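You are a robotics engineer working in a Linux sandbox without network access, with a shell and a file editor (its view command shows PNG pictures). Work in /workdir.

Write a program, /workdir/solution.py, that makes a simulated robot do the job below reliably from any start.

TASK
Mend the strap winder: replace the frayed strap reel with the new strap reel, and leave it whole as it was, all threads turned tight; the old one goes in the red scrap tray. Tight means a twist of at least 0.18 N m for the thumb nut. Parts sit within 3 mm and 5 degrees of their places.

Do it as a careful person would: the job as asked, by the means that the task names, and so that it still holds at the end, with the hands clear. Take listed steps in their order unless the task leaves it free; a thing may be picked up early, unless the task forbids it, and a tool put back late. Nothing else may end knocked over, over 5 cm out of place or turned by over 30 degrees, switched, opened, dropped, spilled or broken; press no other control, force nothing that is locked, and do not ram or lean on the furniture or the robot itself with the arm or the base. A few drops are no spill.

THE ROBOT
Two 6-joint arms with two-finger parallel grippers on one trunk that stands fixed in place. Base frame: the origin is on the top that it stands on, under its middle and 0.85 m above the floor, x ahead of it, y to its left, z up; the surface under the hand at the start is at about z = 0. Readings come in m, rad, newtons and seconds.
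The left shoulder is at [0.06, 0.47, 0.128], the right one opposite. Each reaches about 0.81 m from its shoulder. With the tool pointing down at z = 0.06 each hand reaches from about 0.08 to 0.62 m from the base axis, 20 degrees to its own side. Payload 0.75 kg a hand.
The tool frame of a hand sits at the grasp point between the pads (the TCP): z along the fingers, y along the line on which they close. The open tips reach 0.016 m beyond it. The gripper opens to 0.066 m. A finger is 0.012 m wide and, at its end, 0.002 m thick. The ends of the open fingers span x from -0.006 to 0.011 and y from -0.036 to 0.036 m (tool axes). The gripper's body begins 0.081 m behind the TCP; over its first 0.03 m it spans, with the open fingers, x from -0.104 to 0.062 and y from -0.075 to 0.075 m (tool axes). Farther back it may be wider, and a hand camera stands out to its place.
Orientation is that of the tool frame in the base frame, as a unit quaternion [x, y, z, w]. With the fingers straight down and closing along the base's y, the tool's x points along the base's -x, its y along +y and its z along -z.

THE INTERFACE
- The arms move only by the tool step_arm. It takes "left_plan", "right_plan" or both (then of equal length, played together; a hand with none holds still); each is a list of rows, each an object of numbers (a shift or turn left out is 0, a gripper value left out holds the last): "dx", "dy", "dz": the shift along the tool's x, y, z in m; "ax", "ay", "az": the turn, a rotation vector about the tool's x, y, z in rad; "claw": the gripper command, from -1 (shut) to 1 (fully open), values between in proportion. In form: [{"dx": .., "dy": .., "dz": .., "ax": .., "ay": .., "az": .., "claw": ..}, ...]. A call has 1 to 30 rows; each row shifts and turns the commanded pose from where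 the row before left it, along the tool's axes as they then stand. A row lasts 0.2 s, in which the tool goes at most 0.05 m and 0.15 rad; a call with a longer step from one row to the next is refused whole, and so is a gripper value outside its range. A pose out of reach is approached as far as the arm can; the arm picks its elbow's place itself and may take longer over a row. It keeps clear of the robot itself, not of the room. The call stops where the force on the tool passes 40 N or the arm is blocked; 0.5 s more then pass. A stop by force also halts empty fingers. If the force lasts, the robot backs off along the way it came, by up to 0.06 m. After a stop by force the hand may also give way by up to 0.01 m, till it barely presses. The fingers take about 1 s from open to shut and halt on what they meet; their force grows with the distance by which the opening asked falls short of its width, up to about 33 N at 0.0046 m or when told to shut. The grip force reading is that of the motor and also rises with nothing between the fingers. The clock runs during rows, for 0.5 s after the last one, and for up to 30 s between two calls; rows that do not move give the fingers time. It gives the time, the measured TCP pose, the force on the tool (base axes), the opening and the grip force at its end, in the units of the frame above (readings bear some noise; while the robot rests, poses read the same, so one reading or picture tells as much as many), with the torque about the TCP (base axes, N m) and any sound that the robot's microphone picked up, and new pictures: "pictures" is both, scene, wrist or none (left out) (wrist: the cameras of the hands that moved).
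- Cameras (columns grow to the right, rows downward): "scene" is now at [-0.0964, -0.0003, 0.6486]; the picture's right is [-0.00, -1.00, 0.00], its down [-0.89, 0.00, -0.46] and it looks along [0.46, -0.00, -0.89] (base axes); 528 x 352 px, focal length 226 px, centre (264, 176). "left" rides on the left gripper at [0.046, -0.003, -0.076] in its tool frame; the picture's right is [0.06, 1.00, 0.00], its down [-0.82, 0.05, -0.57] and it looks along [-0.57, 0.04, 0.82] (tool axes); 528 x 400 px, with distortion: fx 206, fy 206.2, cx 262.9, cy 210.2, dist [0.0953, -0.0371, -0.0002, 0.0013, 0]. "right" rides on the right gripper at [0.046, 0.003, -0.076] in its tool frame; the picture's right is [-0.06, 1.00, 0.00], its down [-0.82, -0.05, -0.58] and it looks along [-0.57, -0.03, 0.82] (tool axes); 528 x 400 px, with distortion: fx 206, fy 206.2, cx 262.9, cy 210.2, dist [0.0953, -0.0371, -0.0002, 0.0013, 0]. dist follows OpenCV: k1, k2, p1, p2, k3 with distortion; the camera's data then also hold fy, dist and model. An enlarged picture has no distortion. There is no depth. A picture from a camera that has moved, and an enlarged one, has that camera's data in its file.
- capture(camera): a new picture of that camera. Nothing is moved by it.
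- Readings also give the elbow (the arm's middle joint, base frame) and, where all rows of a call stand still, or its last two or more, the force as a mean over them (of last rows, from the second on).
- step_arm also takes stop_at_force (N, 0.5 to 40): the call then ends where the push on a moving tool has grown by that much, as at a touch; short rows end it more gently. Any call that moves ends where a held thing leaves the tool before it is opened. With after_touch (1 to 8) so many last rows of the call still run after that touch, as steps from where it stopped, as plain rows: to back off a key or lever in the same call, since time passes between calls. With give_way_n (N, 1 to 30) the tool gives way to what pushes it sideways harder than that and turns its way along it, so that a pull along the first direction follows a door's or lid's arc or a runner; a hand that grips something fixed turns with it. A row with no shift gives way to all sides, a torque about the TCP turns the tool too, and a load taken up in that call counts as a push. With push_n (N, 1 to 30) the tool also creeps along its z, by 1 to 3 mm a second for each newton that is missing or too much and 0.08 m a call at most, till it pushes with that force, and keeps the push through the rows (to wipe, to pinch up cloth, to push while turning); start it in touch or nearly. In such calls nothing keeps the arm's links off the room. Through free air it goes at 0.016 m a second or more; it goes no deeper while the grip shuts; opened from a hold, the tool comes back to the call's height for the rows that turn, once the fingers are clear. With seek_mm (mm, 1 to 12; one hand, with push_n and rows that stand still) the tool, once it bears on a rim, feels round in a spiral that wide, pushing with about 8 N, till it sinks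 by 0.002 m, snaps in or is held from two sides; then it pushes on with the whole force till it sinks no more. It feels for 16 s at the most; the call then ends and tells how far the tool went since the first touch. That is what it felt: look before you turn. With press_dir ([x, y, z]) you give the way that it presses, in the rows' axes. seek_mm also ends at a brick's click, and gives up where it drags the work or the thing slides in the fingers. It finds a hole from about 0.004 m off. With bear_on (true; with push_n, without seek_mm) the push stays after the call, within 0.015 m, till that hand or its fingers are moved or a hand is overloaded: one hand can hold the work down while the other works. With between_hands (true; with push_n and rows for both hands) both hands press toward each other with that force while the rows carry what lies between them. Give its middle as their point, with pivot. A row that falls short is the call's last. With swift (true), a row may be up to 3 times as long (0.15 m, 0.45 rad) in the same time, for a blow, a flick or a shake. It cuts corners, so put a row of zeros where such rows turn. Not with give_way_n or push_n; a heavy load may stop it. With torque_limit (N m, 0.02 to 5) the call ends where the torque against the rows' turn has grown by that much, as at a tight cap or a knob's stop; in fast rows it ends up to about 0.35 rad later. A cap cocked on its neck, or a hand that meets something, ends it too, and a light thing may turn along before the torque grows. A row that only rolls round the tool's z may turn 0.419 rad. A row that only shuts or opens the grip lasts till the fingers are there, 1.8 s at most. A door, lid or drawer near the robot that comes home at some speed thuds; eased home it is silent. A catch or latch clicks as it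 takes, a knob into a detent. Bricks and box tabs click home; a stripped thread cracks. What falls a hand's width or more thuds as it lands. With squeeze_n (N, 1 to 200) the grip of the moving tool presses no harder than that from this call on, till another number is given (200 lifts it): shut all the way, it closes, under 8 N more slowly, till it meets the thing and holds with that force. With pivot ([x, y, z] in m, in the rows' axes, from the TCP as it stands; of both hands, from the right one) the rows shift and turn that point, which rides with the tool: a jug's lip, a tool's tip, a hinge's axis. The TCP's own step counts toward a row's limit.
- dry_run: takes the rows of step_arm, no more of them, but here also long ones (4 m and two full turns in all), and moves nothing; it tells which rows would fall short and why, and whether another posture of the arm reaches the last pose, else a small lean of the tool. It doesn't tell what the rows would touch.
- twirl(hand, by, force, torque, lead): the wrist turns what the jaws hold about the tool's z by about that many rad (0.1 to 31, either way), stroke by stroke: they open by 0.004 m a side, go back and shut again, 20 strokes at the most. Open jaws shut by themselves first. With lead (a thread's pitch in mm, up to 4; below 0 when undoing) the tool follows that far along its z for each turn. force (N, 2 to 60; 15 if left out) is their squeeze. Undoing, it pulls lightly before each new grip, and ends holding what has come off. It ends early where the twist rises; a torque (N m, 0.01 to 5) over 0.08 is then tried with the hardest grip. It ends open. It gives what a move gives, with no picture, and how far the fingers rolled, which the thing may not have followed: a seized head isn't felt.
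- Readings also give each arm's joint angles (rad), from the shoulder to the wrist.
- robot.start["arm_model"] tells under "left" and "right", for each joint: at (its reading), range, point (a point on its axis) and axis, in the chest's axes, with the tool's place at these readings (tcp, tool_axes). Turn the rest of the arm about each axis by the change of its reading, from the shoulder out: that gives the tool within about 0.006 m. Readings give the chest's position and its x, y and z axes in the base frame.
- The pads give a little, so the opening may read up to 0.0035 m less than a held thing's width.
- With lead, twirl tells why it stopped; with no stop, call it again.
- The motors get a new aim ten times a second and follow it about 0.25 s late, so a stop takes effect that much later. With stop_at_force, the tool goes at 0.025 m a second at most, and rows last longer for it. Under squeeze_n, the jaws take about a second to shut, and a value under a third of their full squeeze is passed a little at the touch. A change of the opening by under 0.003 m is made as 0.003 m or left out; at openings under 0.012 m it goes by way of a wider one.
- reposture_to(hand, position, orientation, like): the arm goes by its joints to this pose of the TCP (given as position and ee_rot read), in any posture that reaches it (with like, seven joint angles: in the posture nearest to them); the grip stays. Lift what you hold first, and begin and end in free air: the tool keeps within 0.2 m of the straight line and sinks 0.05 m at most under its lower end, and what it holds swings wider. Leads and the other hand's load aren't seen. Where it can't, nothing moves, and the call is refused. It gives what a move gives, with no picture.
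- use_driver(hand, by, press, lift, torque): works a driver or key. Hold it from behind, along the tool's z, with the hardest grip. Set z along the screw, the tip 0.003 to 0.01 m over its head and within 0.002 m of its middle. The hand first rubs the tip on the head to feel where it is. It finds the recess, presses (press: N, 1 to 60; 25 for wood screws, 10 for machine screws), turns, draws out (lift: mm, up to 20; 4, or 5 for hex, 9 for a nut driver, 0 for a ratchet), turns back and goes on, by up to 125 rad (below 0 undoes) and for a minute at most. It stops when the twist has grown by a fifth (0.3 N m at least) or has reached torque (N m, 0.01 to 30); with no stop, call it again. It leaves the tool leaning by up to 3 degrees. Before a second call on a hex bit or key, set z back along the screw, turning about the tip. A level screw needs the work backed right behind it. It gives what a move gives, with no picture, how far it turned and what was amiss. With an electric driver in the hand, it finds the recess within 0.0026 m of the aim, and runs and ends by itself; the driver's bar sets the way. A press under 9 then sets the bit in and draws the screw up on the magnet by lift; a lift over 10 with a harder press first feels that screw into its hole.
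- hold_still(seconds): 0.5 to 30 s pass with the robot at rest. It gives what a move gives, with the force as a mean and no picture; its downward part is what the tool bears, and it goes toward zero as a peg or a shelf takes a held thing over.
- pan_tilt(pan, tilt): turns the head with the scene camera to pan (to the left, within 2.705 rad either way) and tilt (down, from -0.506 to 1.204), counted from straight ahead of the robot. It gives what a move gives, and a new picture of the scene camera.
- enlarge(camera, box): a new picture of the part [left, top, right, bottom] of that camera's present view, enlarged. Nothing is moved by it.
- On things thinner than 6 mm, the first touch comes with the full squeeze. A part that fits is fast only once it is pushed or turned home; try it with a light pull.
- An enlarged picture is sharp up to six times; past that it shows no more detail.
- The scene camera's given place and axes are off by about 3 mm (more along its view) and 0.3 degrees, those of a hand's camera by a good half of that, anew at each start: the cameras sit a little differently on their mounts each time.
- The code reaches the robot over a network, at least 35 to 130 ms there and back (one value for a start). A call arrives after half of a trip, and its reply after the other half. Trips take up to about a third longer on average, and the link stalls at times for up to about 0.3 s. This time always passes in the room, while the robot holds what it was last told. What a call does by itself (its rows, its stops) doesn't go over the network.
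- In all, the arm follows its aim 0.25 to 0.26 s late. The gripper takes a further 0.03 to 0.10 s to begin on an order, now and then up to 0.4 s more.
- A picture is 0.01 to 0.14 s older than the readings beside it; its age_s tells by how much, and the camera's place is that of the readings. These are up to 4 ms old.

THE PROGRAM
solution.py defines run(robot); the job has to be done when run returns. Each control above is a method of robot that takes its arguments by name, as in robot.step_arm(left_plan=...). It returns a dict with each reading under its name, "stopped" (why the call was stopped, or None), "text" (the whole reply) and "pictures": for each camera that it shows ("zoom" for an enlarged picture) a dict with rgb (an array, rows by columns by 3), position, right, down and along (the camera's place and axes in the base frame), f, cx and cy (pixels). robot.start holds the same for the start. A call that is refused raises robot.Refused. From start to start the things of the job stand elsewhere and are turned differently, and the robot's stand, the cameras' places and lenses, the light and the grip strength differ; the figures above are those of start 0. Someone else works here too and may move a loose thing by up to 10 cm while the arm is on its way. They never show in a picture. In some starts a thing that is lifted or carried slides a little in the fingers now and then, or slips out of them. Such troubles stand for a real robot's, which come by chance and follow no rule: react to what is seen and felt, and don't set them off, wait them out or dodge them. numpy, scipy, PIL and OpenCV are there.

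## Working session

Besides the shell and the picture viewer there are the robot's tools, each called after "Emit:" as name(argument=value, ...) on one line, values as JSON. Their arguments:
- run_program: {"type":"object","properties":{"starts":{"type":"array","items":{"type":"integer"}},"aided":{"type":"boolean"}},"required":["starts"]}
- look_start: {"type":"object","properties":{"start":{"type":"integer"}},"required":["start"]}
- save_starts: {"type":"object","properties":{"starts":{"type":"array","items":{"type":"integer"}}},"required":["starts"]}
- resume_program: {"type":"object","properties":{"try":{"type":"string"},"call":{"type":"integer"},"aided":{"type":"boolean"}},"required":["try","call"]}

Start 0 reads:
t: 0.0
left_position: [0.3394, 0.0969, 0.2275]
left_ee_rot: [0.003, 1.0, 0.009, -0.006]
left_ft_force: [0.3, -0.2, 0.9]
left_moment: [0.0, -0.01, 0.0]
left_finger_gap: 0.066
left_grip_force: 0.1
left_joint angles: [0.929, 0.41, 0.0, 1.0, 0.0, 1.754, 0.923]
left_elbow: [0.1649, 0.33, 0.3789]
right_position: [0.3339, -0.2513, 0.264]
right_ee_rot: [-0.002, 1.0, -0.006, -0.008]
right_ft_force: [0.1, -0.1, 0.8]
right_moment: [0.01, 0.04, 0.01]
right_finger_gap: 0.066
right_grip_force: 0.1
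right_joint angles: [0.674, -0.01, 0.0, 1.463, 0.0, 1.709, 0.67]
right_elbow: [0.1039, -0.435, 0.429]
chest position: [0.0, -0.0, 0.1282]
chest axes: [[1.0, 0.0, 0.0], [0.0, 1.0, 0.0], [0.0, 0.0, 1.0]]
head pan, tilt: [-0.003, 1.094]
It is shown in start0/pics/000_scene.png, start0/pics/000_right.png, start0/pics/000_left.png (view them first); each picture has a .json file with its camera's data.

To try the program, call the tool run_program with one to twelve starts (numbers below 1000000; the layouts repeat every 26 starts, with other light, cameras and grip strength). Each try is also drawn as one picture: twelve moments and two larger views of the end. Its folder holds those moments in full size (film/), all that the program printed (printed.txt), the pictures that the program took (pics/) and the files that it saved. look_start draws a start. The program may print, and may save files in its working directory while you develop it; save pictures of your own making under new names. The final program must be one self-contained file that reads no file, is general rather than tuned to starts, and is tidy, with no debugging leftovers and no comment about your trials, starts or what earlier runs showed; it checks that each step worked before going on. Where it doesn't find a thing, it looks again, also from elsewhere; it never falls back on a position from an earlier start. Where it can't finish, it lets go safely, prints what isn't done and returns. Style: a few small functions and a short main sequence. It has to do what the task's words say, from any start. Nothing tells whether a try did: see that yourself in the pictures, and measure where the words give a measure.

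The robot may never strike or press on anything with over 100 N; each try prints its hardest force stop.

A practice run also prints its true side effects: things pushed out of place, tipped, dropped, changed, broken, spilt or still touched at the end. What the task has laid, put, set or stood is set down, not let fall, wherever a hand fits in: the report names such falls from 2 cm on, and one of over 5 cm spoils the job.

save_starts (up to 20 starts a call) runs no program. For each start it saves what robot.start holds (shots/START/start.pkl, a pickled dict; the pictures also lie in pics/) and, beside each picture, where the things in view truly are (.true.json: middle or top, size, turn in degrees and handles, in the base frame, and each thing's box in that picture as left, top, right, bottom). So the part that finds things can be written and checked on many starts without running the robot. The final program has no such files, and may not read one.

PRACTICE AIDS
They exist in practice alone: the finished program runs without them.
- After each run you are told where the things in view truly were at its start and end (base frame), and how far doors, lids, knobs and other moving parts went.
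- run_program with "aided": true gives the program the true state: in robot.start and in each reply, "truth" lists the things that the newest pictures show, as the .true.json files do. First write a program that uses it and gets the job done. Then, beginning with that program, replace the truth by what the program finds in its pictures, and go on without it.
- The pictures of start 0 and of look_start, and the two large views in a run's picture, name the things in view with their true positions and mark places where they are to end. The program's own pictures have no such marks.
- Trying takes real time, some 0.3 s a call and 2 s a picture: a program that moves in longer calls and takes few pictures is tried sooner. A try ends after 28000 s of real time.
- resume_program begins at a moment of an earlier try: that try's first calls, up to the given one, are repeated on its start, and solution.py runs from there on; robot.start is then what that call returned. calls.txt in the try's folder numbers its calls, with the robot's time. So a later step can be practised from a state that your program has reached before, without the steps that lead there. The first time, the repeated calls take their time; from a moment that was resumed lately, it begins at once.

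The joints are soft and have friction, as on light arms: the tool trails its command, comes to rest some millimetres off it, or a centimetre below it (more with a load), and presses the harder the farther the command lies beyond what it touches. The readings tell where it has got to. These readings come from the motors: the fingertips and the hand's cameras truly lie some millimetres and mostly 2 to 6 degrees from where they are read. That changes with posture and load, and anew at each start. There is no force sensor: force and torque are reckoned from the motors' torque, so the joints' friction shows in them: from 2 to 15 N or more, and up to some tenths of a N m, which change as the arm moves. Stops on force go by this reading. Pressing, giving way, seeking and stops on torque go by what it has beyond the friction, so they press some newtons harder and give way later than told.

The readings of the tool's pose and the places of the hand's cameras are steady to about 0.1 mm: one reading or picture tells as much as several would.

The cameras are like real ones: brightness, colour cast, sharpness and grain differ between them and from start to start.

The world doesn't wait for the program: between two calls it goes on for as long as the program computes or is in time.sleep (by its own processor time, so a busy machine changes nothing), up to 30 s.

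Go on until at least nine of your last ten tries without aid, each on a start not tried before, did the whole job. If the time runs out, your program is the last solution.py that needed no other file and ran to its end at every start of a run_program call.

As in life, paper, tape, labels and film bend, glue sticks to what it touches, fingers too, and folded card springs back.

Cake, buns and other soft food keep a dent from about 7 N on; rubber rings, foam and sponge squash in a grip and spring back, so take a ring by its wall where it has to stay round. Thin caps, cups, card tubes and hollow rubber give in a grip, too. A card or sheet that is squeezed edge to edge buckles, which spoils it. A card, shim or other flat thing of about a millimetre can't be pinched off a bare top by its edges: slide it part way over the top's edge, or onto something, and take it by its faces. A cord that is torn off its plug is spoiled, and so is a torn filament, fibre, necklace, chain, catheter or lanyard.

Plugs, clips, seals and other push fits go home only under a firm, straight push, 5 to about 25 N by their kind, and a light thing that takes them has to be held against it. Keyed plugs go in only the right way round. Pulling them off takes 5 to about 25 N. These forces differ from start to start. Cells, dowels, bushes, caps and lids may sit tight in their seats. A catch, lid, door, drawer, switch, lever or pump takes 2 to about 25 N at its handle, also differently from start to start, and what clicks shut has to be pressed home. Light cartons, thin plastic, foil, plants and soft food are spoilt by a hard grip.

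```bash
cd /workdir; ls -laR . | head -50; for f in start0/pics/*.json; do echo $f; cat $f; echo; done
```

```text
.:
total 16
drwxr-xr-x  4 agent agent 4096 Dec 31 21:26 .
drwxr-xr-x 22 root  root  4096 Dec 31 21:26 ..
drwxr-xr-x  2 agent agent 4096 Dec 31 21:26 pics
drwxr-xr-x  3 agent agent 4096 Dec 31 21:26 start0

./pics:
total 8
drwxr-xr-x 2 agent agent 4096 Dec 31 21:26 .
drwxr-xr-x 4 agent agent 4096 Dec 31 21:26 ..

./start0:
total 12
drwxr-xr-x 3 agent agent 4096 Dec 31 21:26 .
drwxr-xr-x 4 agent agent 4096 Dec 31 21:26 ..
drwxr-xr-x 2 agent agent 4096 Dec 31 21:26 pics

./start0/pics:
total 896
drwxr-xr-x 2 agent agent   4096 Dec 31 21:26 .
drwxr-xr-x 3 agent agent   4096 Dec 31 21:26 ..
-rw-r--r-- 1 agent agent    276 Jan  1  1970 000_left.json
-rw-r--r-- 1 agent agent 261465 Jan  1  1970 000_left.png
-rw-r--r-- 1 agent agent    280 Jan  1  1970 000_right.json
-rw-r--r-- 1 agent agent 290842 Jan  1  1970 000_right.png
-rw-r--r-- 1 agent agent    197 Jan  1  1970 000_scene.json
-rw-r--r-- 1 agent agent 336404 Jan  1  1970 000_scene.png
start0/pics/000_left.json
{"position": [0.2944, 0.0925, 0.3043], "right": [-0.0538, 0.9984, 0.0183], "down": [0.8246, 0.0341, 0.5648], "along": [0.5632, 0.0456, -0.825], "f": 206.0, "cx": 262.9, "cy": 210.2, "fy": 206.2, "dist": [0.0953, -0.0371, -0.0002, 0.0013, 0], "model": "radial", "age_s": 0.043}
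start0/pics/000_right.json
{"position": [0.2888, -0.2479, 0.3402], "right": [0.0573, 0.9982, -0.0141], "down": [0.8257, -0.0394, 0.5627], "along": [0.5611, -0.0438, -0.8265], "f": 206.0, "cx": 262.9, "cy": 210.2, "fy": 206.2, "dist": [0.0953, -0.0371, -0.0002, 0.0013, 0], "model": "radial", "age_s": 0.031}
start0/pics/000_scene.json
{"position": [-0.0964, -0.0003, 0.6486], "right": [-0.0043, -1.0, 0.0], "down": [-0.8882, 0.0038, -0.4594], "along": [0.4594, -0.002, -0.8882], "f": 226.2, "cx": 264.0, "cy": 176.0, "age_s": 0.035}
```

View /workdir/start0/pics/000_scene.png

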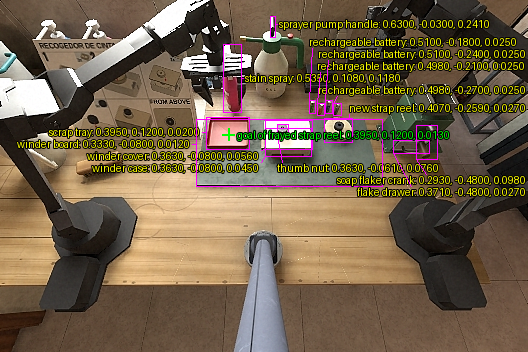

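View /workdir/start0/pics/000_right.png

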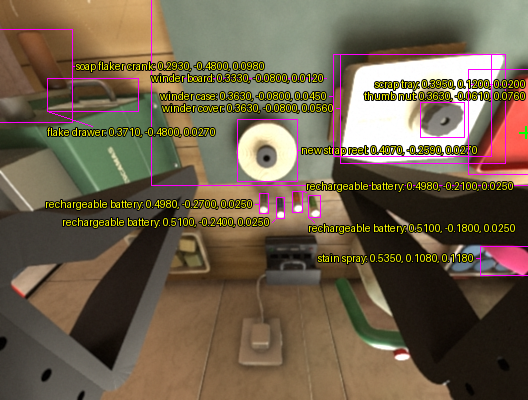

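View /workdir/start0/pics/000_left.png

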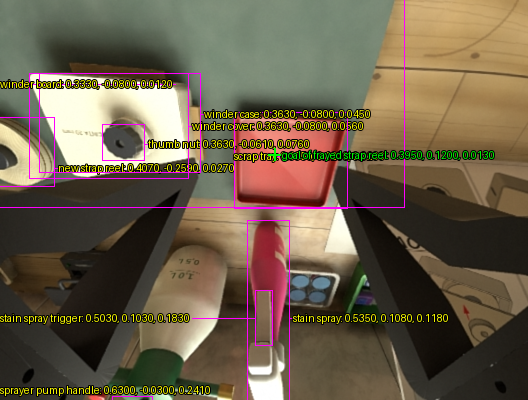

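Emit:
save_starts(starts=[0,1,2,3,4,5,6,7,8,9,10,11,12])

```text
shots/0: start.pkl, pics/000_scene.true.json, pics/000_right.true.json, pics/000_left.true.json
shots/1: start.pkl, pics/000_scene.true.json, pics/000_right.true.json, pics/000_left.true.json
shots/2: start.pkl, pics/000_scene.true.json, pics/000_right.true.json, pics/000_left.true.json
shots/3: start.pkl, pics/000_scene.true.json, pics/000_right.true.json, pics/000_left.true.json
shots/4: start.pkl, pics/000_scene.true.json, pics/000_right.true.json, pics/000_left.true.json
shots/5: start.pkl, pics/000_scene.true.json, pics/000_right.true.json, pics/000_left.true.json
shots/6: start.pkl, pics/000_scene.true.json, pics/000_right.true.json, pics/000_left.true.json
shots/7: start.pkl, pics/000_scene.true.json, pics/000_right.true.json, pics/000_left.true.json
shots/8: start.pkl, pics/000_scene.true.json, pics/000_right.true.json, pics/000_left.true.json
shots/9: start.pkl, pics/000_scene.true.json, pics/000_right.true.json, pics/000_left.true.json
shots/10: start.pkl, pics/000_scene.true.json, pics/000_right.true.json, pics/000_left.true.json
shots/11: start.pkl, pics/000_scene.true.json, pics/000_right.true.json, pics/000_left.true.json
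shots/12: start.pkl, pics/000_scene.true.json, pics/000_right.true.json, pics/000_left.true.json
```

```bash
cd /workdir; ls -R shots | head -40; cat shots/0/pics/*scene*.true.json; nproc; free -g; python3 -c "import cv2, numpy, scipy; print(cv2.__version__, numpy.__version__, scipy.__version__)"; pip list 2>/dev/null
```

```text
shots:
0
1
10
11
12
2
3
4
5
6
7
8
9

shots/0:
pics
start.pkl

shots/0/pics:
000_left.json
000_left.png
000_left.true.json
000_right.json
000_right.png
000_right.true.json
000_scene.json
000_scene.png
000_scene.true.json

shots/1:
pics
start.pkl

shots/1/pics:
000_left.json
000_left.png
000_left.true.json
000_right.json
000_right.png
{"time_s": 0.0, "things": [{"name": "new strap reel", "centre": [0.407, -0.259, 0.027], "size": [0.09, 0.09, 0.036], "yaw": -61.0, "tilt": 0, "foot_top_z": [0.009, 0.045], "box": [324, 118, 352, 142]}, {"name": "winder cover", "centre": [0.363, -0.08, 0.056], "size": [0.15, 0.112, 0.022], "yaw": -90.0, "tilt": 0, "foot_top_z": [0.045, 0.067], "box": [265, 120, 312, 149]}, {"name": "thumb nut", "centre": [0.363, -0.061, 0.076], "size": [0.034, 0.034, 0.018], "yaw": -90.0, "tilt": 0, "foot_top_z": [0.067, 0.085], "box": [277, 124, 288, 135]}, {"name": "red scrap tray", "top": [0.395, 0.12, 0.013], "size": [0.134, 0.119], "yaw": -90.0}, {"name": "stain spray trigger", "centre": [0.503, 0.103, 0.183], "handles": [[0.5, 0.102, 0.172]], "moves": "turns", "axis": [0.17, -0.98, 0.0], "pivot": [0.508, 0.103, 0.21], "now": -0.0, "shut_open": [0.0, 18.0]}, {"name": "scrap tray", "centre": [0.395, 0.12, 0.02], "size": [0.14, 0.125, 0.022], "yaw": -90.0, "tilt": 0, "foot_top_z": [0.009, 0.031], "box": [206, 117, 249, 149]}, {"name": "stain spray", "centre": [0.535, 0.108, 0.118], "size": [0.108, 0.055, 0.236], "yaw": -170.0, "tilt":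 0, "foot_top_z": [0.0, 0.236], "box": [223, 44, 241, 112]}, {"name": "winder case", "centre": [0.363, -0.08, 0.045], "size": [0.15, 0.112, 0.071], "yaw": -90.0, "tilt": 0, "foot_top_z": [0.009, 0.08], "box": [265, 128, 311, 156]}, {"name": "winder board", "centre": [0.333, -0.08, 0.012], "size": [0.58, 0.265, 0.023], "yaw": -90.0, "tilt": 0, "foot_top_z": [0.0, 0.023], "box": [196, 119, 382, 186]}, {"name": "soap flaker crank", "centre": [0.293, -0.48, 0.098], "handles": [[0.28, -0.48, 0.08]], "moves": "turns", "axis": [1.0, 0.0, 0.0], "pivot": [0.324, -0.48, 0.135], "now": 0.0, "shut_open": [0.0, 360.0], "box": [416, 125, 437, 159]}, {"name": "rechargeable battery", "centre": [0.498, -0.27, 0.025], "size": [0.014, 0.014, 0.05], "yaw": -90.0, "tilt": 0, "foot_top_z": [0.0, 0.051], "box": [333, 103, 341, 115]}, {"name": "rechargeable battery", "centre": [0.498, -0.21, 0.025], "size": [0.014, 0.014, 0.05], "yaw": -90.0, "tilt": 0, "foot_top_z": [0.0, 0.051], "box": [317, 103, 324, 115]}, {"name": "rechargeable battery", "centre": [0.51, -0.24, 0.025], "size": [0.014, 0.014, 0.05], "yaw": -90.0, "tilt": 0, "foot_top_z": [0.0, 0.051], "box": [325, 100, 332, 113]}, {"name": "rechargeable battery", "centre": [0.51, -0.18, 0.025], "size": [0.014, 0.014, 0.05], "yaw": -90.0, "tilt": 0, "foot_top_z": [0.0, 0.051], "box": [309, 100, 315, 113]}, {"name": "sprayer pump handle", "centre": [0.63, -0.03, 0.241], "handles": [[0.63, -0.03, 0.246]], "moves": "slides", "axis": [0.0, 0.0, 1.0], "now": 0.0, "shut_open": [0.0, 0.09], "box": [270, 16, 275, 37]}, {"name": "flake drawer", "centre": [0.371, -0.48, 0.027], "handles": [[0.303, -0.48, 0.035]], "moves": "slides", "axis": [-1.0, 0.0, 0.0], "now": 0.0, "shut_open": [0.0, 0.08], "box": [393, 140, 429, 153]}]}2
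               total        used        free      shared  buff/cache   available
Mem:               3           0           3           0           0           3
Swap:              0           0           0
4.12.0 2.3.5 1.16.1
```

Emit:
save_starts(starts=[13,14,15,16,17,18,19,20,21,22,23,24,25])

```text
shots/13: start.pkl, pics/000_scene.true.json, pics/000_right.true.json, pics/000_left.true.json
shots/14: start.pkl, pics/000_scene.true.json, pics/000_right.true.json, pics/000_left.true.json
shots/15: start.pkl, pics/000_scene.true.json, pics/000_right.true.json, pics/000_left.true.json
shots/16: start.pkl, pics/000_scene.true.json, pics/000_right.true.json, pics/000_left.true.json
shots/17: start.pkl, pics/000_scene.true.json, pics/000_right.true.json, pics/000_left.true.json
shots/18: start.pkl, pics/000_scene.true.json, pics/000_right.true.json, pics/000_left.true.json
shots/19: start.pkl, pics/000_scene.true.json, pics/000_right.true.json, pics/000_left.true.json
shots/20: start.pkl, pics/000_scene.true.json, pics/000_right.true.json, pics/000_left.true.json
shots/21: start.pkl, pics/000_scene.true.json, pics/000_right.true.json, pics/000_left.true.json
shots/22: start.pkl, pics/000_scene.true.json, pics/000_right.true.json, pics/000_left.true.json
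shots/23: start.pkl, pics/000_scene.true.json, pics/000_right.true.json, pics/000_left.true.json
shots/24: start.pkl, pics/000_scene.true.json, pics/000_right.true.json, pics/000_left.true.json
shots/25: start.pkl, pics/000_scene.true.json, pics/000_right.true.json, pics/000_left.true.json
```

```bash
cd /workdir; cat > m.py <<'E'
import sys
from PIL import Image, ImageDraw
def montage(files, out, cols=3, scale=1.0, labels=None):
    ims=[Image.open(f).convert('RGB') if isinstance(f,str) else Image.fromarray(f) for f in files]
    w=max(i.width for i in ims); h=max(i.height for i in ims)
    rows=(len(ims)+cols-1)//cols
    M=Image.new('RGB',(w*cols,h*rows))
    for k,i in enumerate(ims):
        d=ImageDraw.Draw(i)
        t=labels[k] if labels else (files[k][-40:] if isinstance(files[k],str) else str(k))
        d.text((3,3),t,fill=(255,255,0))
        M.paste(i,((k%cols)*w,(k//cols)*h))
    if scale!=1: M=M.resize((int(M.width*scale),int(M.height*scale)),Image.LANCZOS)
    M.save(out)
if __name__=='__main__':
    montage(sys.argv[4:],sys.argv[1],int(sys.argv[2]),float(sys.argv[3]))
E
mkdir -p v; python3 m.py v/a.png 3 1 shots/{0,1,2,3,4,5,6,7,8,9,10,11}/pics/000_scene.png
python3 - <<'E'
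import pickle,json
s=pickle.load(open('shots/0/start.pkl','rb'))
for k,v in s.items():
    if k=='pictures':
        for c,p in v.items(): print(c,{a:(b if a!='rgb' else b.shape) for a,b in p.items()})
    else: print(k,':',v)
E
```

```text
stopped : None
text : t: 0.0
left_position: [0.3394, 0.0969, 0.2275]
left_ee_rot: [0.003, 1.0, 0.009, -0.006]
left_ft_force: [0.3, -0.2, 0.9]
left_moment: [0.0, -0.01, 0.0]
left_finger_gap: 0.066
left_grip_force: 0.1
left_joint angles: [0.929, 0.41, 0.0, 1.0, 0.0, 1.754, 0.923]
left_elbow: [0.1649, 0.33, 0.3789]
right_position: [0.3339, -0.2513, 0.264]
right_ee_rot: [-0.002, 1.0, -0.006, -0.008]
right_ft_force: [0.1, -0.1, 0.8]
right_moment: [0.01, 0.04, 0.01]
right_finger_gap: 0.066
right_grip_force: 0.1
right_joint angles: [0.674, -0.01, 0.0, 1.463, 0.0, 1.709, 0.67]
right_elbow: [0.1039, -0.435, 0.429]
chest position: [0.0, -0.0, 0.1282]
chest axes: [[1.0, 0.0, 0.0], [0.0, 1.0, 0.0], [0.0, 0.0, 1.0]]
head pan, tilt: [-0.003, 1.094]
t : 0.0
left_position : [0.3394, 0.0969, 0.2275]
left_ee_rot : [0.003, 1.0, 0.009, -0.006]
left_ft_force : [0.3, -0.2, 0.9]
left_moment : [0.0, -0.01, 0.0]
left_finger_gap : 0.066
left_grip_force : 0.1
left_joint angles : [0.929, 0.41, 0.0, 1.0, 0.0, 1.754, 0.923]
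left_elbow : [0.1649, 0.33, 0.3789]
right_position : [0.3339, -0.2513, 0.264]
right_ee_rot : [-0.002, 1.0, -0.006, -0.008]
right_ft_force : [0.1, -0.1, 0.8]
right_moment : [0.01, 0.04, 0.01]
right_finger_gap : 0.066
right_grip_force : 0.1
right_joint angles : [0.674, -0.01, 0.0, 1.463, 0.0, 1.709, 0.67]
right_elbow : [0.1039, -0.435, 0.429]
chest position : [0.0, -0.0, 0.1282]
chest axes : [[1.0, 0.0, 0.0], [0.0, 1.0, 0.0], [0.0, 0.0, 1.0]]
head pan, tilt : [-0.003, 1.094]
scene {'position': array([-9.640e-02, -3.000e-04,  6.486e-01]), 'right': array([-0.0043, -1.    ,  0.    ]), 'down': array([-0.8882,  0.0038, -0.4594]), 'along': array([ 0.4594, -0.002 , -0.8882]), 'f': 226.2, 'cx': 264.0, 'cy': 176.0, 'age_s': 0.035, 'rgb': (352, 528, 3)}
right {'position': array([ 0.2888, -0.2479,  0.3402]), 'right': array([ 0.0573,  0.9982, -0.0141]), 'down': array([ 0.8257, -0.0394,  0.5627]), 'along': array([ 0.5611, -0.0438, -0.8265]), 'f': 206.0, 'cx': 262.9, 'cy': 210.2, 'fy': 206.2, 'dist': array([ 0.0953, -0.0371, -0.0002,  0.0013,  0.    ]), 'model': 'radial', 'age_s': 0.031, 'rgb': (400, 528, 3)}
left {'position': array([0.2944, 0.0925, 0.3043]), 'right': array([-0.0538,  0.9984,  0.0183]), 'down': array([0.8246, 0.0341, 0.5648]), 'along': array([ 0.5632,  0.0456, -0.825 ]), 'f': 206.0, 'cx': 262.9, 'cy': 210.2, 'fy': 206.2, 'dist': array([ 0.0953, -0.0371, -0.0002,  0.0013,  0.    ]), 'model': 'radial', 'age_s': 0.043, 'rgb': (400, 528, 3)}
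arm_model : {'left': {'at': [0.92817, 0.41068, 0.00017, 0.9999, 0.00017, 1.75353, 0.92276], 'range': [[-3.05433, 3.05433], [-1.81514, 1.22173], [0.0, 0.0], [0.03491, 3.10669], [-3.05433, 3.05433], [-1.8326, 2.19911], [-3.05433, 3.05433]], 'point': [[0.06, 0.47, -0.048], [0.06, 0.47, 0.0], [0.06, 0.47, 0.0], [0.1645, 0.3304, 0.2513], [0.2828, 0.1724, 0.2832], [0.342, 0.0933, 0.2991], [0.3406, 0.0952, 0.1944]], 'axis': [[0.0, 0.0, -1.0], [0.8005, 0.5993, 0.0], [0.0, 0.0, 0.0], [0.8005, 0.5993, 0.0], [-0.5917, 0.7903, -0.1595], [0.8005, 0.5993, -0.0001], [0.0137, -0.0181, 0.9997]], 'slides': [False, False, False, False, False, False, False], 'tcp': [0.3393, 0.0969, 0.0995], 'tool_axes': [[-0.9999, 0.0045, 0.013], [0.0048, 0.9998, 0.018], [-0.0129, 0.0181, -0.9998]]}, 'right': {'at': [0.6737, -0.00977, 0.0, 1.46293, 0.0, 1.70903, 0.66951], 'range': [[-3.05433, 3.05433], [-1.81514, 1.22173], [0.0, 0.0], [0.03491, 3.10669], [-3.05433, 3.05433], [-1.8326, 2.19911], [-3.05433, 3.05433]], 'point': [[0.06, -0.47, -0.048], [0.06, -0.47, 0.0], [0.06, -0.47, 0.0], [0.1043, -0.4347, 0.3006], [0.2595, -0.3108, 0.3241], [0.3371, -0.2488, 0.3358], [0.3354, -0.2501, 0.2311]], 'axis': [[0.0, 0.0, 1.0], [-0.6239, 0.7815, 0.0], [0.0, 0.0, 0.0], [-0.6239, 0.7815, 0.0], [0.7761, 0.6196, 0.1173], [-0.6239, 0.7815, 0.0001], [-0.0162, -0.0128, -0.9998]], 'slides': [False, False, False, False, False, False, False], 'tcp': [0.3339, -0.2514, 0.1361], 'tool_axes': [[-0.9999, -0.0032, 0.0154], [-0.0034, 0.9999, -0.0128], [-0.0154, -0.0128, -0.9998]]}}
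```

View /workdir/v/a.png

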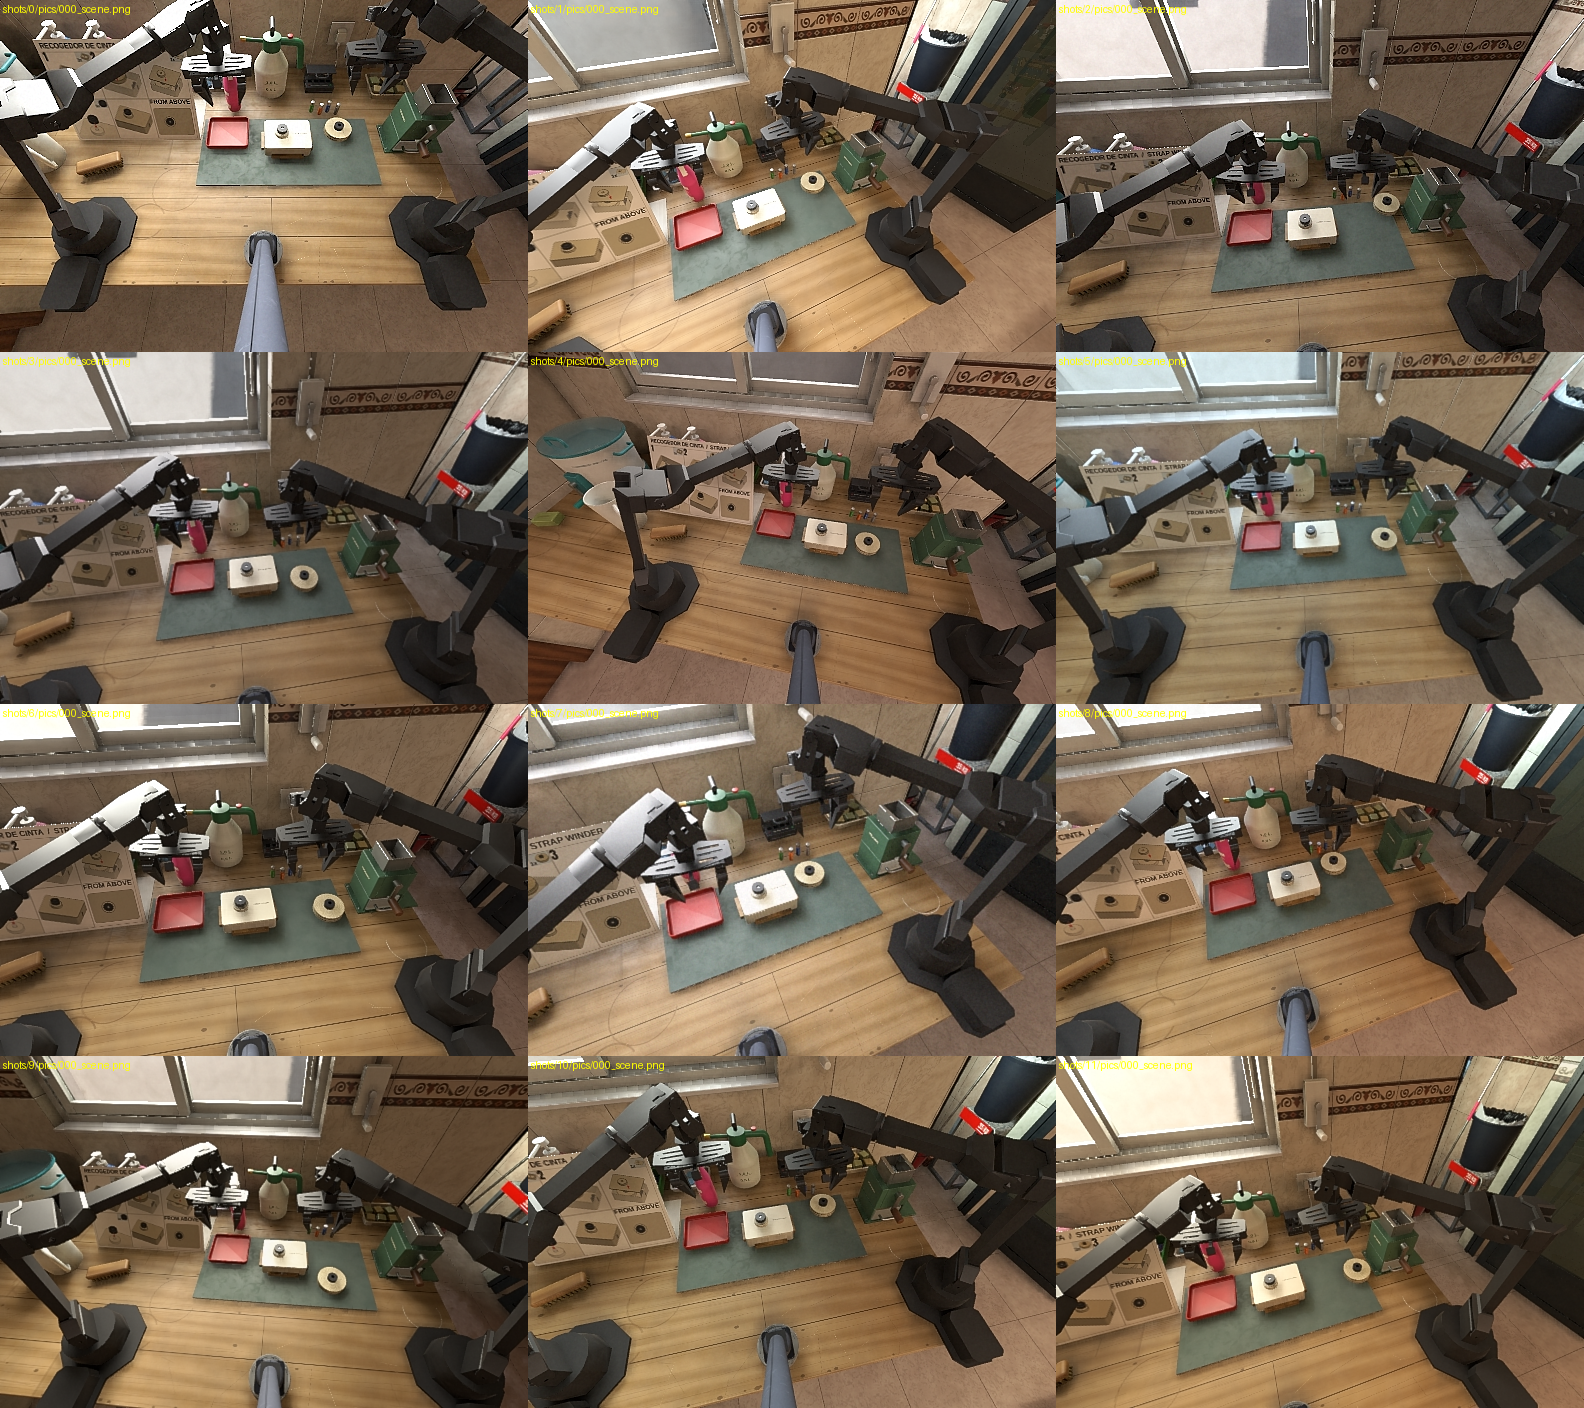

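```bash
cd /workdir; python3 - <<'E'
import json,pickle
for s in range(26):
    T={}
    for c in ['scene','left','right']:
        for t in json.load(open(f'shots/{s}/pics/000_{c}.true.json'))['things']: T[t['name']]=t
    st=pickle.load(open(f'shots/{s}/start.pkl','rb'))
    print(s,' | '.join(f"{n.split()[-1]} {T[n]['centre']} {T[n]['yaw']}" for n in ['winder board','winder cover','thumb nut','new strap reel','scrap tray'] if n in T), st['head pan, tilt'], st['pictures']['scene']['f'], st['pictures']['scene']['position'],st['pictures']['right']['f'])
    if s in (0,1): print(list(T))
E
cat > solution.py <<'E'
import numpy as np
from PIL import Image
def run(robot):
    def sv(r,n):
        for c,p in r['pictures'].items():
            Image.fromarray(p['rgb']).save(f'{n}_{c}.png'); print(n,c,{a:(b if a!='rgb' else b.shape) for a,b in p.items()})
    r=robot.enlarge(camera='scene',box=[255,110,325,165]); sv(r,'a'); print(r['text']); print(r.keys())
    r=robot.enlarge(camera='scene',box=[315,105,365,150]); sv(r,'b')
    r=robot.enlarge(camera='right',box=[330,40,520,180]); sv(r,'c')
    r=robot.enlarge(camera='right',box=[220,110,320,190]); sv(r,'d')
    # lift the left hand out of the way
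    r=robot.step_arm(left_plan=[{'dx':0.02,'dy':0.0,'dz':-0.03}]*5); print(r['text'])
    r=robot.enlarge(camera='scene',box=[20,30,210,150]); sv(r,'e')
    r=robot.step_arm(left_plan=[{'dx':0.0,'dy':0.045,'dz':0.0}]*6, pictures='both'); print(r['text'])
    r=robot.enlarge(camera='scene',box=[20,30,210,150]); sv(r,'f')
    r=robot.enlarge(camera='left',box=[100,100,430,350]); sv(r,'g')
E
```

```text
0 board [0.333, -0.08, 0.012] -90.0 | cover [0.363, -0.08, 0.056] -90.0 | nut [0.363, -0.061, 0.076] -90.0 | reel [0.407, -0.259, 0.027] -61.0 | tray [0.395, 0.12, 0.02] -90.0 [-0.003, 1.094] 226.2 [-9.640e-02 -3.000e-04  6.486e-01] 206.0
['new strap reel', 'winder cover', 'thumb nut', 'red scrap tray', 'stain spray trigger', 'scrap tray', 'stain spray', 'winder case', 'winder board', 'soap flaker crank', 'rechargeable battery', 'sprayer pump handle', 'flake drawer']
1 board [0.283, -0.08, 0.012] -90.0 | cover [0.313, -0.08, 0.056] -90.0 | nut [0.313, -0.061, 0.076] -90.0 | reel [0.36, -0.307, 0.027] 139.0 | tray [0.345, 0.12, 0.02] -90.0 [-0.401, 0.859] 214.4 [-0.0885 -0.0304  0.6652] 206.0
['new strap reel', 'winder cover', 'thumb nut', 'red scrap tray', 'stain spray trigger', 'stain spray', 'scrap tray', 'sprayer pump handle', 'winder case', 'winder board', 'rechargeable battery', 'sprayer trigger button', 'pressure sprayer']
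2 board [0.333, -0.03, 0.012] -90.0 | cover [0.363, -0.03, 0.056] -90.0 | nut [0.363, -0.011, 0.076] -90.0 | reel [0.439, -0.308, 0.027] -104.0 | tray [0.395, 0.17, 0.02] -90.0 [-0.117, 0.75] 233.2 [-0.0777 -0.0097  0.6739] 206.0
3 board [0.333, -0.03, 0.012] -90.0 | cover [0.363, -0.03, 0.056] -90.0 | nut [0.363, -0.011, 0.076] -90.0 | reel [0.333, -0.198, 0.027] -43.0 | tray [0.395, 0.17, 0.02] -90.0 [-0.134, 0.763] 225.6 [-0.0784 -0.0111  0.6729] 206.0
4 board [0.333, -0.03, 0.012] -90.0 | cover [0.363, -0.03, 0.056] -90.0 | nut [0.363, -0.011, 0.076] -90.0 | reel [0.365, -0.188, 0.027] -130.0 | tray [0.395, 0.17, 0.02] -90.0 [0.185, 0.929] 201.4 [-0.0873  0.0135  0.6598] 206.0
5 board [0.333, -0.03, 0.012] -90.0 | cover [0.363, -0.03, 0.056] -90.0 | nut [0.363, -0.011, 0.076] -90.0 | reel [0.342, -0.277, 0.027] 136.0 | tray [0.395, 0.17, 0.02] -90.0 [-0.093, 0.904] 210.5 [-0.085  -0.0069  0.6617] 206.0
6 board [0.333, -0.03, 0.012] -90.0 | cover [0.363, -0.03, 0.056] -90.0 | nut [0.363, -0.011, 0.076] -90.0 | reel [0.344, -0.271, 0.027] 76.0 | tray [0.395, 0.17, 0.02] -90.0 [-0.148, 0.843] 261.0 [-0.0824 -0.0116  0.6664] 206.0
7 board [0.333, -0.13, 0.012] -90.0 | cover [0.363, -0.13, 0.056] -90.0 | nut [0.363, -0.111, 0.076] -90.0 | reel [0.4, -0.281, 0.027] -158.0 | tray [0.395, 0.07, 0.02] -90.0 [-0.386, 0.888] 272.8 [-0.0894 -0.0286  0.6629] 206.0
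8 board [0.333, -0.08, 0.012] -90.0 | cover [0.363, -0.08, 0.056] -90.0 | nut [0.363, -0.061, 0.076] -90.0 | reel [0.413, -0.237, 0.027] -4.0 | tray [0.395, 0.12, 0.02] -90.0 [-0.314, 0.935] 232.4 [-0.0901 -0.0227  0.6594] 206.0
9 board [0.333, -0.03, 0.012] -90.0 | cover [0.363, -0.03, 0.056] -90.0 | nut [0.363, -0.011, 0.076] -90.0 | reel [0.288, -0.188, 0.027] 0.0 | tray [0.395, 0.17, 0.02] -90.0 [0.079, 0.843] 215.1 [-0.0817  0.0062  0.6664] 206.0
10 board [0.333, -0.03, 0.012] -90.0 | cover [0.363, -0.03, 0.056] -90.0 | nut [0.363, -0.011, 0.076] -90.0 | reel [0.417, -0.234, 0.027] 111.0 | tray [0.395, 0.17, 0.02] -90.0 [-0.201, 0.977] 231.1 [-0.0903 -0.0142  0.6564] 206.0
11 board [0.333, -0.03, 0.012] -90.0 | cover [0.363, -0.03, 0.056] -90.0 | nut [0.363, -0.011, 0.076] -90.0 | reel [0.352, -0.299, 0.027] -165.0 | tray [0.395, 0.17, 0.02] -90.0 [-0.312, 0.757] 237.8 [-0.0814 -0.0254  0.6734] 206.0
12 board [0.333, -0.03, 0.012] -90.0 | cover [0.363, -0.03, 0.056] -90.0 | nut [0.363, -0.011, 0.076] -90.0 | reel [0.302, -0.178, 0.027] 89.0 | tray [0.395, 0.17, 0.02] -90.0 [-0.086, 0.967] 249.7 [-0.0886 -0.0062  0.6571] 206.0
13 board [0.333, -0.03, 0.012] -90.0 | cover [0.363, -0.03, 0.056] -90.0 | nut [0.363, -0.011, 0.076] -90.0 | reel [0.338, -0.281, 0.027] -37.0 | tray [0.395, 0.17, 0.02] -90.0 [0.119, 1.086] 201.4 [-0.0964  0.0076  0.649 ] 206.0
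14 board [0.333, -0.03, 0.012] -90.0 | cover [0.363, -0.03, 0.056] -90.0 | nut [0.363, -0.011, 0.076] -90.0 | reel [0.366, -0.282, 0.027] -124.0 | tray [0.395, 0.17, 0.02] -90.0 [-0.335, 0.969] 224.2 [-0.0924 -0.0236  0.657 ] 206.0
15 board [0.283, -0.08, 0.012] -90.0 | cover [0.313, -0.08, 0.056] -90.0 | nut [0.313, -0.061, 0.076] -90.0 | reel [0.282, -0.324, 0.027] 73.0 | tray [0.345, 0.12, 0.02] -90.0 [-0.178, 1.082] 220.9 [-0.0967 -0.0114  0.6492] 206.0
16 board [0.333, -0.03, 0.012] -90.0 | cover [0.363, -0.03, 0.056] -90.0 | nut [0.363, -0.011, 0.076] -90.0 | reel [0.36, -0.204, 0.027] -36.0 | tray [0.395, 0.17, 0.02] -90.0 [0.054, 0.859] 269.6 [-0.0824  0.0042  0.6652] 206.0
17 board [0.283, -0.08, 0.012] -90.0 | cover [0.313, -0.08, 0.056] -90.0 | nut [0.313, -0.061, 0.076] -90.0 | reel [0.286, -0.232, 0.027] -169.0 | tray [0.345, 0.12, 0.02] -90.0 [-0.361, 1.038] 234.8 [-0.0971 -0.0238  0.6522] 206.0
18 board [0.333, -0.03, 0.012] -90.0 | cover [0.363, -0.03, 0.056] -90.0 | nut [0.363, -0.011, 0.076] -90.0 | reel [0.386, -0.281, 0.027] 113.0 | tray [0.395, 0.17, 0.02] -90.0 [-0.082, 1.026] 265.4 [-0.0922 -0.0055  0.6529] 206.0
19 board [0.283, -0.03, 0.012] -90.0 | cover [0.313, -0.03, 0.056] -90.0 | nut [0.313, -0.011, 0.076] -90.0 | reel [0.36, -0.244, 0.027] 89.0 | tray [0.345, 0.17, 0.02] -90.0 [0.005, 1.143] 215.7 [-1.000e-01  2.000e-04  6.454e-01] 206.0
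20 board [0.333, -0.03, 0.012] -90.0 | cover [0.363, -0.03, 0.056] -90.0 | nut [0.363, -0.011, 0.076] -90.0 | reel [0.316, -0.267, 0.027] -8.0 | tray [0.395, 0.17, 0.02] -90.0 [-0.304, 0.962] 229.1 [-0.0913 -0.0216  0.6576] 206.0
21 board [0.333, -0.03, 0.012] -90.0 | cover [0.363, -0.03, 0.056] -90.0 | nut [0.363, -0.011, 0.076] -90.0 | reel [0.422, -0.182, 0.027] 85.0 | tray [0.395, 0.17, 0.02] -90.0 [-0.206, 1.066] 198.1 [-0.096  -0.0133  0.6503] 206.0
22 board [0.333, -0.03, 0.012] -90.0 | cover [0.363, -0.03, 0.056] -90.0 | nut [0.363, -0.011, 0.076] -90.0 | reel [0.396, -0.192, 0.027] -23.0 | tray [0.395, 0.17, 0.02] -90.0 [-0.192, 1.072] 215.2 [-0.0961 -0.0124  0.65  ] 206.0
23 board [0.333, -0.03, 0.012] -90.0 | cover [0.363, -0.03, 0.056] -90.0 | nut [0.363, -0.011, 0.076] -90.0 | reel [0.406, -0.297, 0.027] -74.0 | tray [0.395, 0.17, 0.02] -90.0 [-0.257, 0.787] 236.4 [-0.0814 -0.0206  0.6709] 206.0
24 board [0.283, -0.08, 0.012] -90.0 | cover [0.313, -0.08, 0.056] -90.0 | nut [0.313, -0.061, 0.076] -90.0 | reel [0.254, -0.282, 0.027] 152.0 | tray [0.345, 0.12, 0.02] -90.0 [0.005, 0.833] 237.3 [-8.090e-02  4.000e-04  6.672e-01] 206.0
25 board [0.333, -0.03, 0.012] -90.0 | cover [0.363, -0.03, 0.056] -90.0 | nut [0.363, -0.011, 0.076] -90.0 | reel [0.373, -0.182, 0.027] 76.0 | tray [0.395, 0.17, 0.02] -90.0 [-0.045, 0.843] 222.4 [-0.0815 -0.0036  0.6664] 206.0
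```

Emit:
run_program(starts=[0], aided=true)

```text
start 0: the program ran to its end; ended at 5 s after 9 calls; force stops 0; side effects: none; picture: runs/003_start0/film.png
truly, at the start (base frame, m): new strap reel middle [0.407, -0.259, 0.027], turned -61.0 degrees; winder cover middle [0.363, -0.08, 0.056], turned -90.0 degrees; thumb nut middle [0.363, -0.061, 0.076], turned -90.0 degrees; red scrap tray top [0.395, 0.12, 0.013], turned -90.0 degrees; stain spray trigger middle [0.503, 0.103, 0.183], turned to -0.0 degrees (shut 0.0, open 18.0); scrap tray middle [0.395, 0.12, 0.02], turned -90.0 degrees; stain spray middle [0.535, 0.108, 0.118], turned -170.0 degrees; winder case middle [0.363, -0.08, 0.045], turned -90.0 degrees; winder board middle [0.333, -0.08, 0.012], turned -90.0 degrees; soap flaker crank middle [0.293, -0.48, 0.098], turned to 0.0 degrees (shut 0.0, open 360.0); rechargeable battery middle [0.498, -0.27, 0.025], turned -90.0 degrees; rechargeable battery middle [0.498, -0.21, 0.025], turned -90.0 degrees; rechargeable battery middle [0.51, -0.24, 0.025], turned -90.0 degrees; rechargeable battery middle [0.51, -0.18, 0.025], turned -90.0 degrees; sprayer pump handle middle [0.63, -0.03, 0.241], slid to 0.0 (shut 0.0, open 0.09); flake drawer middle [0.371, -0.48, 0.027], slid to 0.0 (shut 0.0, open 0.08)
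truly, at the end (base frame, m): new strap reel middle [0.407, -0.259, 0.027], turned -61.0 degrees; winder cover middle [0.363, -0.08, 0.056], turned -90.0 degrees; thumb nut middle [0.363, -0.061, 0.076], turned -90.0 degrees; red scrap tray top [0.395, 0.12, 0.013], turned -90.0 degrees; soap flaker crank middle [0.293, -0.48, 0.098], turned to 0.0 degrees (shut 0.0, open 360.0); rechargeable battery middle [0.498, -0.27, 0.025], turned -90.0 degrees; rechargeable battery middle [0.498, -0.21, 0.025], turned -90.0 degrees; rechargeable battery middle [0.51, -0.24, 0.025], turned -90.0 degrees; winder case middle [0.363, -0.08, 0.045], turned -90.0 degrees; rechargeable battery middle [0.51, -0.18, 0.025], turned -90.0 degrees; winder board middle [0.333, -0.08, 0.012], turned -90.0 degrees; flake drawer middle [0.371, -0.48, 0.027], slid to 0.0 (shut 0.0, open 0.08); sprayer trigger button middle [0.63, -0.088, 0.21], slid to -0.0 (shut 0.0, open 0.004); strap winder leaflet middle [0.474, 0.428, 0.133], turned -90.0 degrees; scrubbing brush middle [0.27, 0.52, 0.019], turned -70.0 degrees; charger lid middle [0.65, -0.22, 0.072], turned to -0.0 degrees (shut 0.0, open 100.0)
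truly, parts that move: stain spray trigger turns from 0 (shut) to 18 (open) degrees: -0 at the start, -0 to -0 on the way, -0 at the end; soap flaker crank turns from 0 (shut) to 360 (open) degrees: 0 at the start, 0 to 0 on the way, 0 at the end; sprayer pump handle slides from 0 (shut) to 90 (open) mm: 0 at the start, 0 to 0 on the way, 0 at the end; flake drawer slides from 0 (shut) to 80 (open) mm: 0 at the start, 0 to 0 on the way, 0 at the end; sprayer trigger button slides from 0 (shut) to 4 (open) mm: -0 at the start, -0 to -0 on the way, -0 at the end; charger lid turns from 0 (shut) to 100 (open) degrees: -0 at the start, -0 to -0 on the way, -0 at the end
e_rot: [0.003, 1.0, 0.008, -0.003]
left_ft_force: [2.3, -3.9, 2.4]
left_moment: [0.02, -0.04, 0.0]
left_finger_gap: 0.066
left_grip_force: 0.2
left_joint angles: [1.077, 0.433, 0.0, 0.536, -0.002, 2.19, 1.068]
left_elbow: [0.1449, 0.3121, 0.3748]
left hand out of reach, approached as far as the arm can: row 5 (row 5: joint 5 at its end (1 is at the shoulder); short by 0.037 m and 0.0 rad)
right_position: [0.3342, -0.2516, 0.2639]
right_ee_rot: [-0.002, 1.0, -0.008, -0.007]
right_ft_force: [-0.6, -0.6, 0.9]
right_moment: [0.01, 0.05, 0.02]
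right_finger_gap: 0.066
right_grip_force: 0.1
right_joint angles: [0.674, -0.01, 0.0, 1.463, -0.002, 1.709, 0.67]
right_elbow: [0.1039, -0.435, 0.429]
left joints allow a turn about the tool's z of: [4.014, -1.92]
chest position: [0.0, -0.0, 0.1282]
chest axes: [[1.0, 0.0, 0.0], [0.0, 1.0, 0.0], [0.0, 0.0, 1.0]]
head pan, tilt: [-0.003, 1.094]
e zoom {'position': array([-9.640e-02, -3.000e-04,  6.486e-01]), 'right': array([-0.0043, -1.    ,  0.    ]), 'down': array([-0.8882,  0.0038, -0.4594]), 'along': array([ 0.4594, -0.002 , -0.8882]), 'f': 628.5, 'cx': 678.1, 'cy': 415.0, 'age_s': 0.042, 'rgb': (352, 528, 3)}
t: 4.7
left_position: [0.2659, 0.3654, 0.3514]
left_ee_rot: [0.002, 1.0, 0.0, -0.003]
left_ft_force: [1.0, -0.9, 1.9]
left_moment: [0.01, -0.08, 0.05]
left_finger_gap: 0.066
left_grip_force: 0.0
left_joint angles: [0.468, -0.337, 0.0, 1.494, 0.003, 1.99, 0.464]
left_elbow: [0.0222, 0.4892, 0.4309]
right_position: [0.3341, -0.2516, 0.2638]
right_ee_rot: [-0.002, 1.0, -0.008, -0.007]
right_ft_force: [1.0, 0.2, -0.2]
right_moment: [0.03, 0.03, -0.01]
right_finger_gap: 0.066
right_grip_force: 0.1
right_joint angles: [0.674, -0.01, 0.0, 1.464, -0.002, 1.709, 0.67]
right_elbow: [0.1039, -0.435, 0.429]
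left joints allow a turn about the tool's z of: [3.491, -2.443]
chest position: [0.0, -0.0, 0.1282]
chest axes: [[1.0, 0.0, 0.0], [0.0, 1.0, 0.0], [0.0, 0.0, 1.0]]
head pan, tilt: [-0.003, 1.094]
f zoom {'position': array([-9.640e-02, -3.000e-04,  6.486e-01]), 'right': array([-0.0042, -1.    ,  0.    ]), 'down': array([-0.8882,  0.0038, -0.4594]), 'along': array([ 0.4594, -0.0019, -0.8882]), 'f': 628.5, 'cx': 678.1, 'cy': 415.0, 'age_s': 0.038, 'rgb': (352, 528, 3)}
g zoom {'position': array([0.2196, 0.3629, 0.4278]), 'right': array([-0.0525,  0.9987, -0.0011]), 'down': array([0.8214, 0.0438, 0.5688]), 'along': array([ 0.5681,  0.0289, -0.8225]), 'f': 338.9, 'cx': 261.5, 'cy': 176.9, 'age_s': 0.022, 'rgb': (399, 528, 3)}
```

```bash
cd /workdir; ls -R runs/003_start0; cat runs/003_start0/calls.txt; head -30 runs/003_start0/printed.txt | cut -c1-400; cd runs/003_start0; python3 ../../m.py ../../v/a.png 3 1 a_zoom.png b_zoom.png c_zoom.png d_zoom.png f_zoom.png g_zoom.png
```

```text
runs/003_start0:
a_zoom.png
b_zoom.png
c_zoom.png
calls.txt
d_zoom.png
e_zoom.png
f_zoom.png
film
film.png
g_zoom.png
pics
printed.txt
solution.py

runs/003_start0/film:
00_0s.png
01_0s.png
02_0s.png
03_5s.png
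04_5s.png
05_5s.png
06_5s.png
07_5s.png
08_5s.png
09_5s.png
10_5s.png
11_5s.png

runs/003_start0/pics:
000_left.json
000_left.png
000_right.json
000_right.png
000_scene.json
000_scene.png
001_zoom.json
001_zoom.png
002_zoom.json
002_zoom.png
003_zoom.json
003_zoom.png
004_zoom.json
004_zoom.png
006_zoom.json
006_zoom.png
007_left.json
007_left.png
007_scene.json
007_scene.png
008_zoom.json
008_zoom.png
009_zoom.json
009_zoom.png
1 0.1 s enlarge
2 0.3 s enlarge
3 0.5 s enlarge
4 0.8 s enlarge
5 2.6 s step_arm
6 2.7 s enlarge
7 4.7 s step_arm
8 4.9 s enlarge
9 5.1 s enlarge
a zoom {'position': array([-9.640e-02, -3.000e-04,  6.486e-01]), 'right': array([-0.0043, -1.    ,  0.    ]), 'down': array([-0.8882,  0.0038, -0.4594]), 'along': array([ 0.4594, -0.002 , -0.8882]), 'f': 1447.5, 'cx': 97.6, 'cy': 422.4, 'age_s': 0.039, 'rgb': (352, 528, 3)}
6.40 times; it has an f, cx and cy of its own
dict_keys(['stopped', 'text', '6.40 times; it has an f, cx and cy of its own', 'truth', 'pictures'])
b zoom {'position': array([-9.640e-02, -3.000e-04,  6.486e-01]), 'right': array([-0.0043, -1.    ,  0.    ]), 'down': array([-0.8882,  0.0038, -0.4594]), 'along': array([ 0.4594, -0.002 , -0.8882]), 'f': 1769.2, 'cx': -330.5, 'cy': 555.4, 'age_s': 0.035, 'rgb': (352, 528, 3)}
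c zoom {'position': array([ 0.2889, -0.2479,  0.3403]), 'right': array([ 0.0578,  0.9982, -0.0158]), 'down': array([ 0.8248, -0.0389,  0.5642]), 'along': array([ 0.5625, -0.0457, -0.8255]), 'f': 596.8, 'cx': -184.7, 'cy': 476.6, 'age_s': 0.037, 'rgb': (399, 528, 3)}
d zoom {'position': array([ 0.2889, -0.2479,  0.3403]), 'right': array([ 0.0578,  0.9982, -0.0159]), 'down': array([ 0.8248, -0.0389,  0.5642]), 'along': array([ 0.5625, -0.0457, -0.8255]), 'f': 1052.9, 'cx': 228.4, 'cy': 501.4, 'age_s': 0.044, 'rgb': (399, 528, 3)}
t: 2.6
left_position: [0.2608, 0.0969, 0.3457]
left_ee_rot: [0.003, 1.0, 0.008, -0.003]
left_ft_force: [2.3, -3.9, 2.4]
left_moment: [0.02, -0.04, 0.0]
left_finger_gap: 0.066
left_grip_force: 0.2
left_joint angles: [1.077, 0.433, 0.0, 0.536, -0.002, 2.19, 1.068]
left_elbow: [0.1449, 0.3121, 0.3748]
left hand out of reach, approached as far as the arm can: row 5 (row 5: joint 5 at its end (1 is at the shoulder); short by 0.037 m and 0.0 rad)
right_position: [0.3342, -0.2516, 0.2639]
right_ee_rot: [-0.002, 1.0, -0.008, -0.007]
right_ft_force: [-0.6, -0.6, 0.9]
right_moment: [0.01, 0.05, 0.02]
right_finger_gap: 0.066
right_grip_force: 0.1
right_joint angles: [0.674, -0.01, 0.0, 1.463, -0.002, 1.709, 0.67]
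right_elbow: [0.1039, -0.435, 0.429]
left joints allow a turn about the tool's z of: [4.014, -1.92]
chest position: [0.0, -0.0, 0.1282]
chest axes: [[1.0, 0.0, 0.0], [0.0, 1.0, 0.0], [0.0, 0.0, 1.0]]
head pan, tilt: [-0.003, 1.094]
e zoom {'position': array([-9.640e-02, -3.000e-04,  6.486e-01]), 'right': array([-0.0043, -1.    ,  0.    ]), 'down': array([-0.8882,  0.0038, -0.4594]), 'along': array([ 0.4594, -0.002 , -0.8882]), 'f': 628.5, 'cx': 678.1, 'cy': 415.0, 'age_s': 0.042, 'rgb': (352, 528, 3)}
t: 4.7
```

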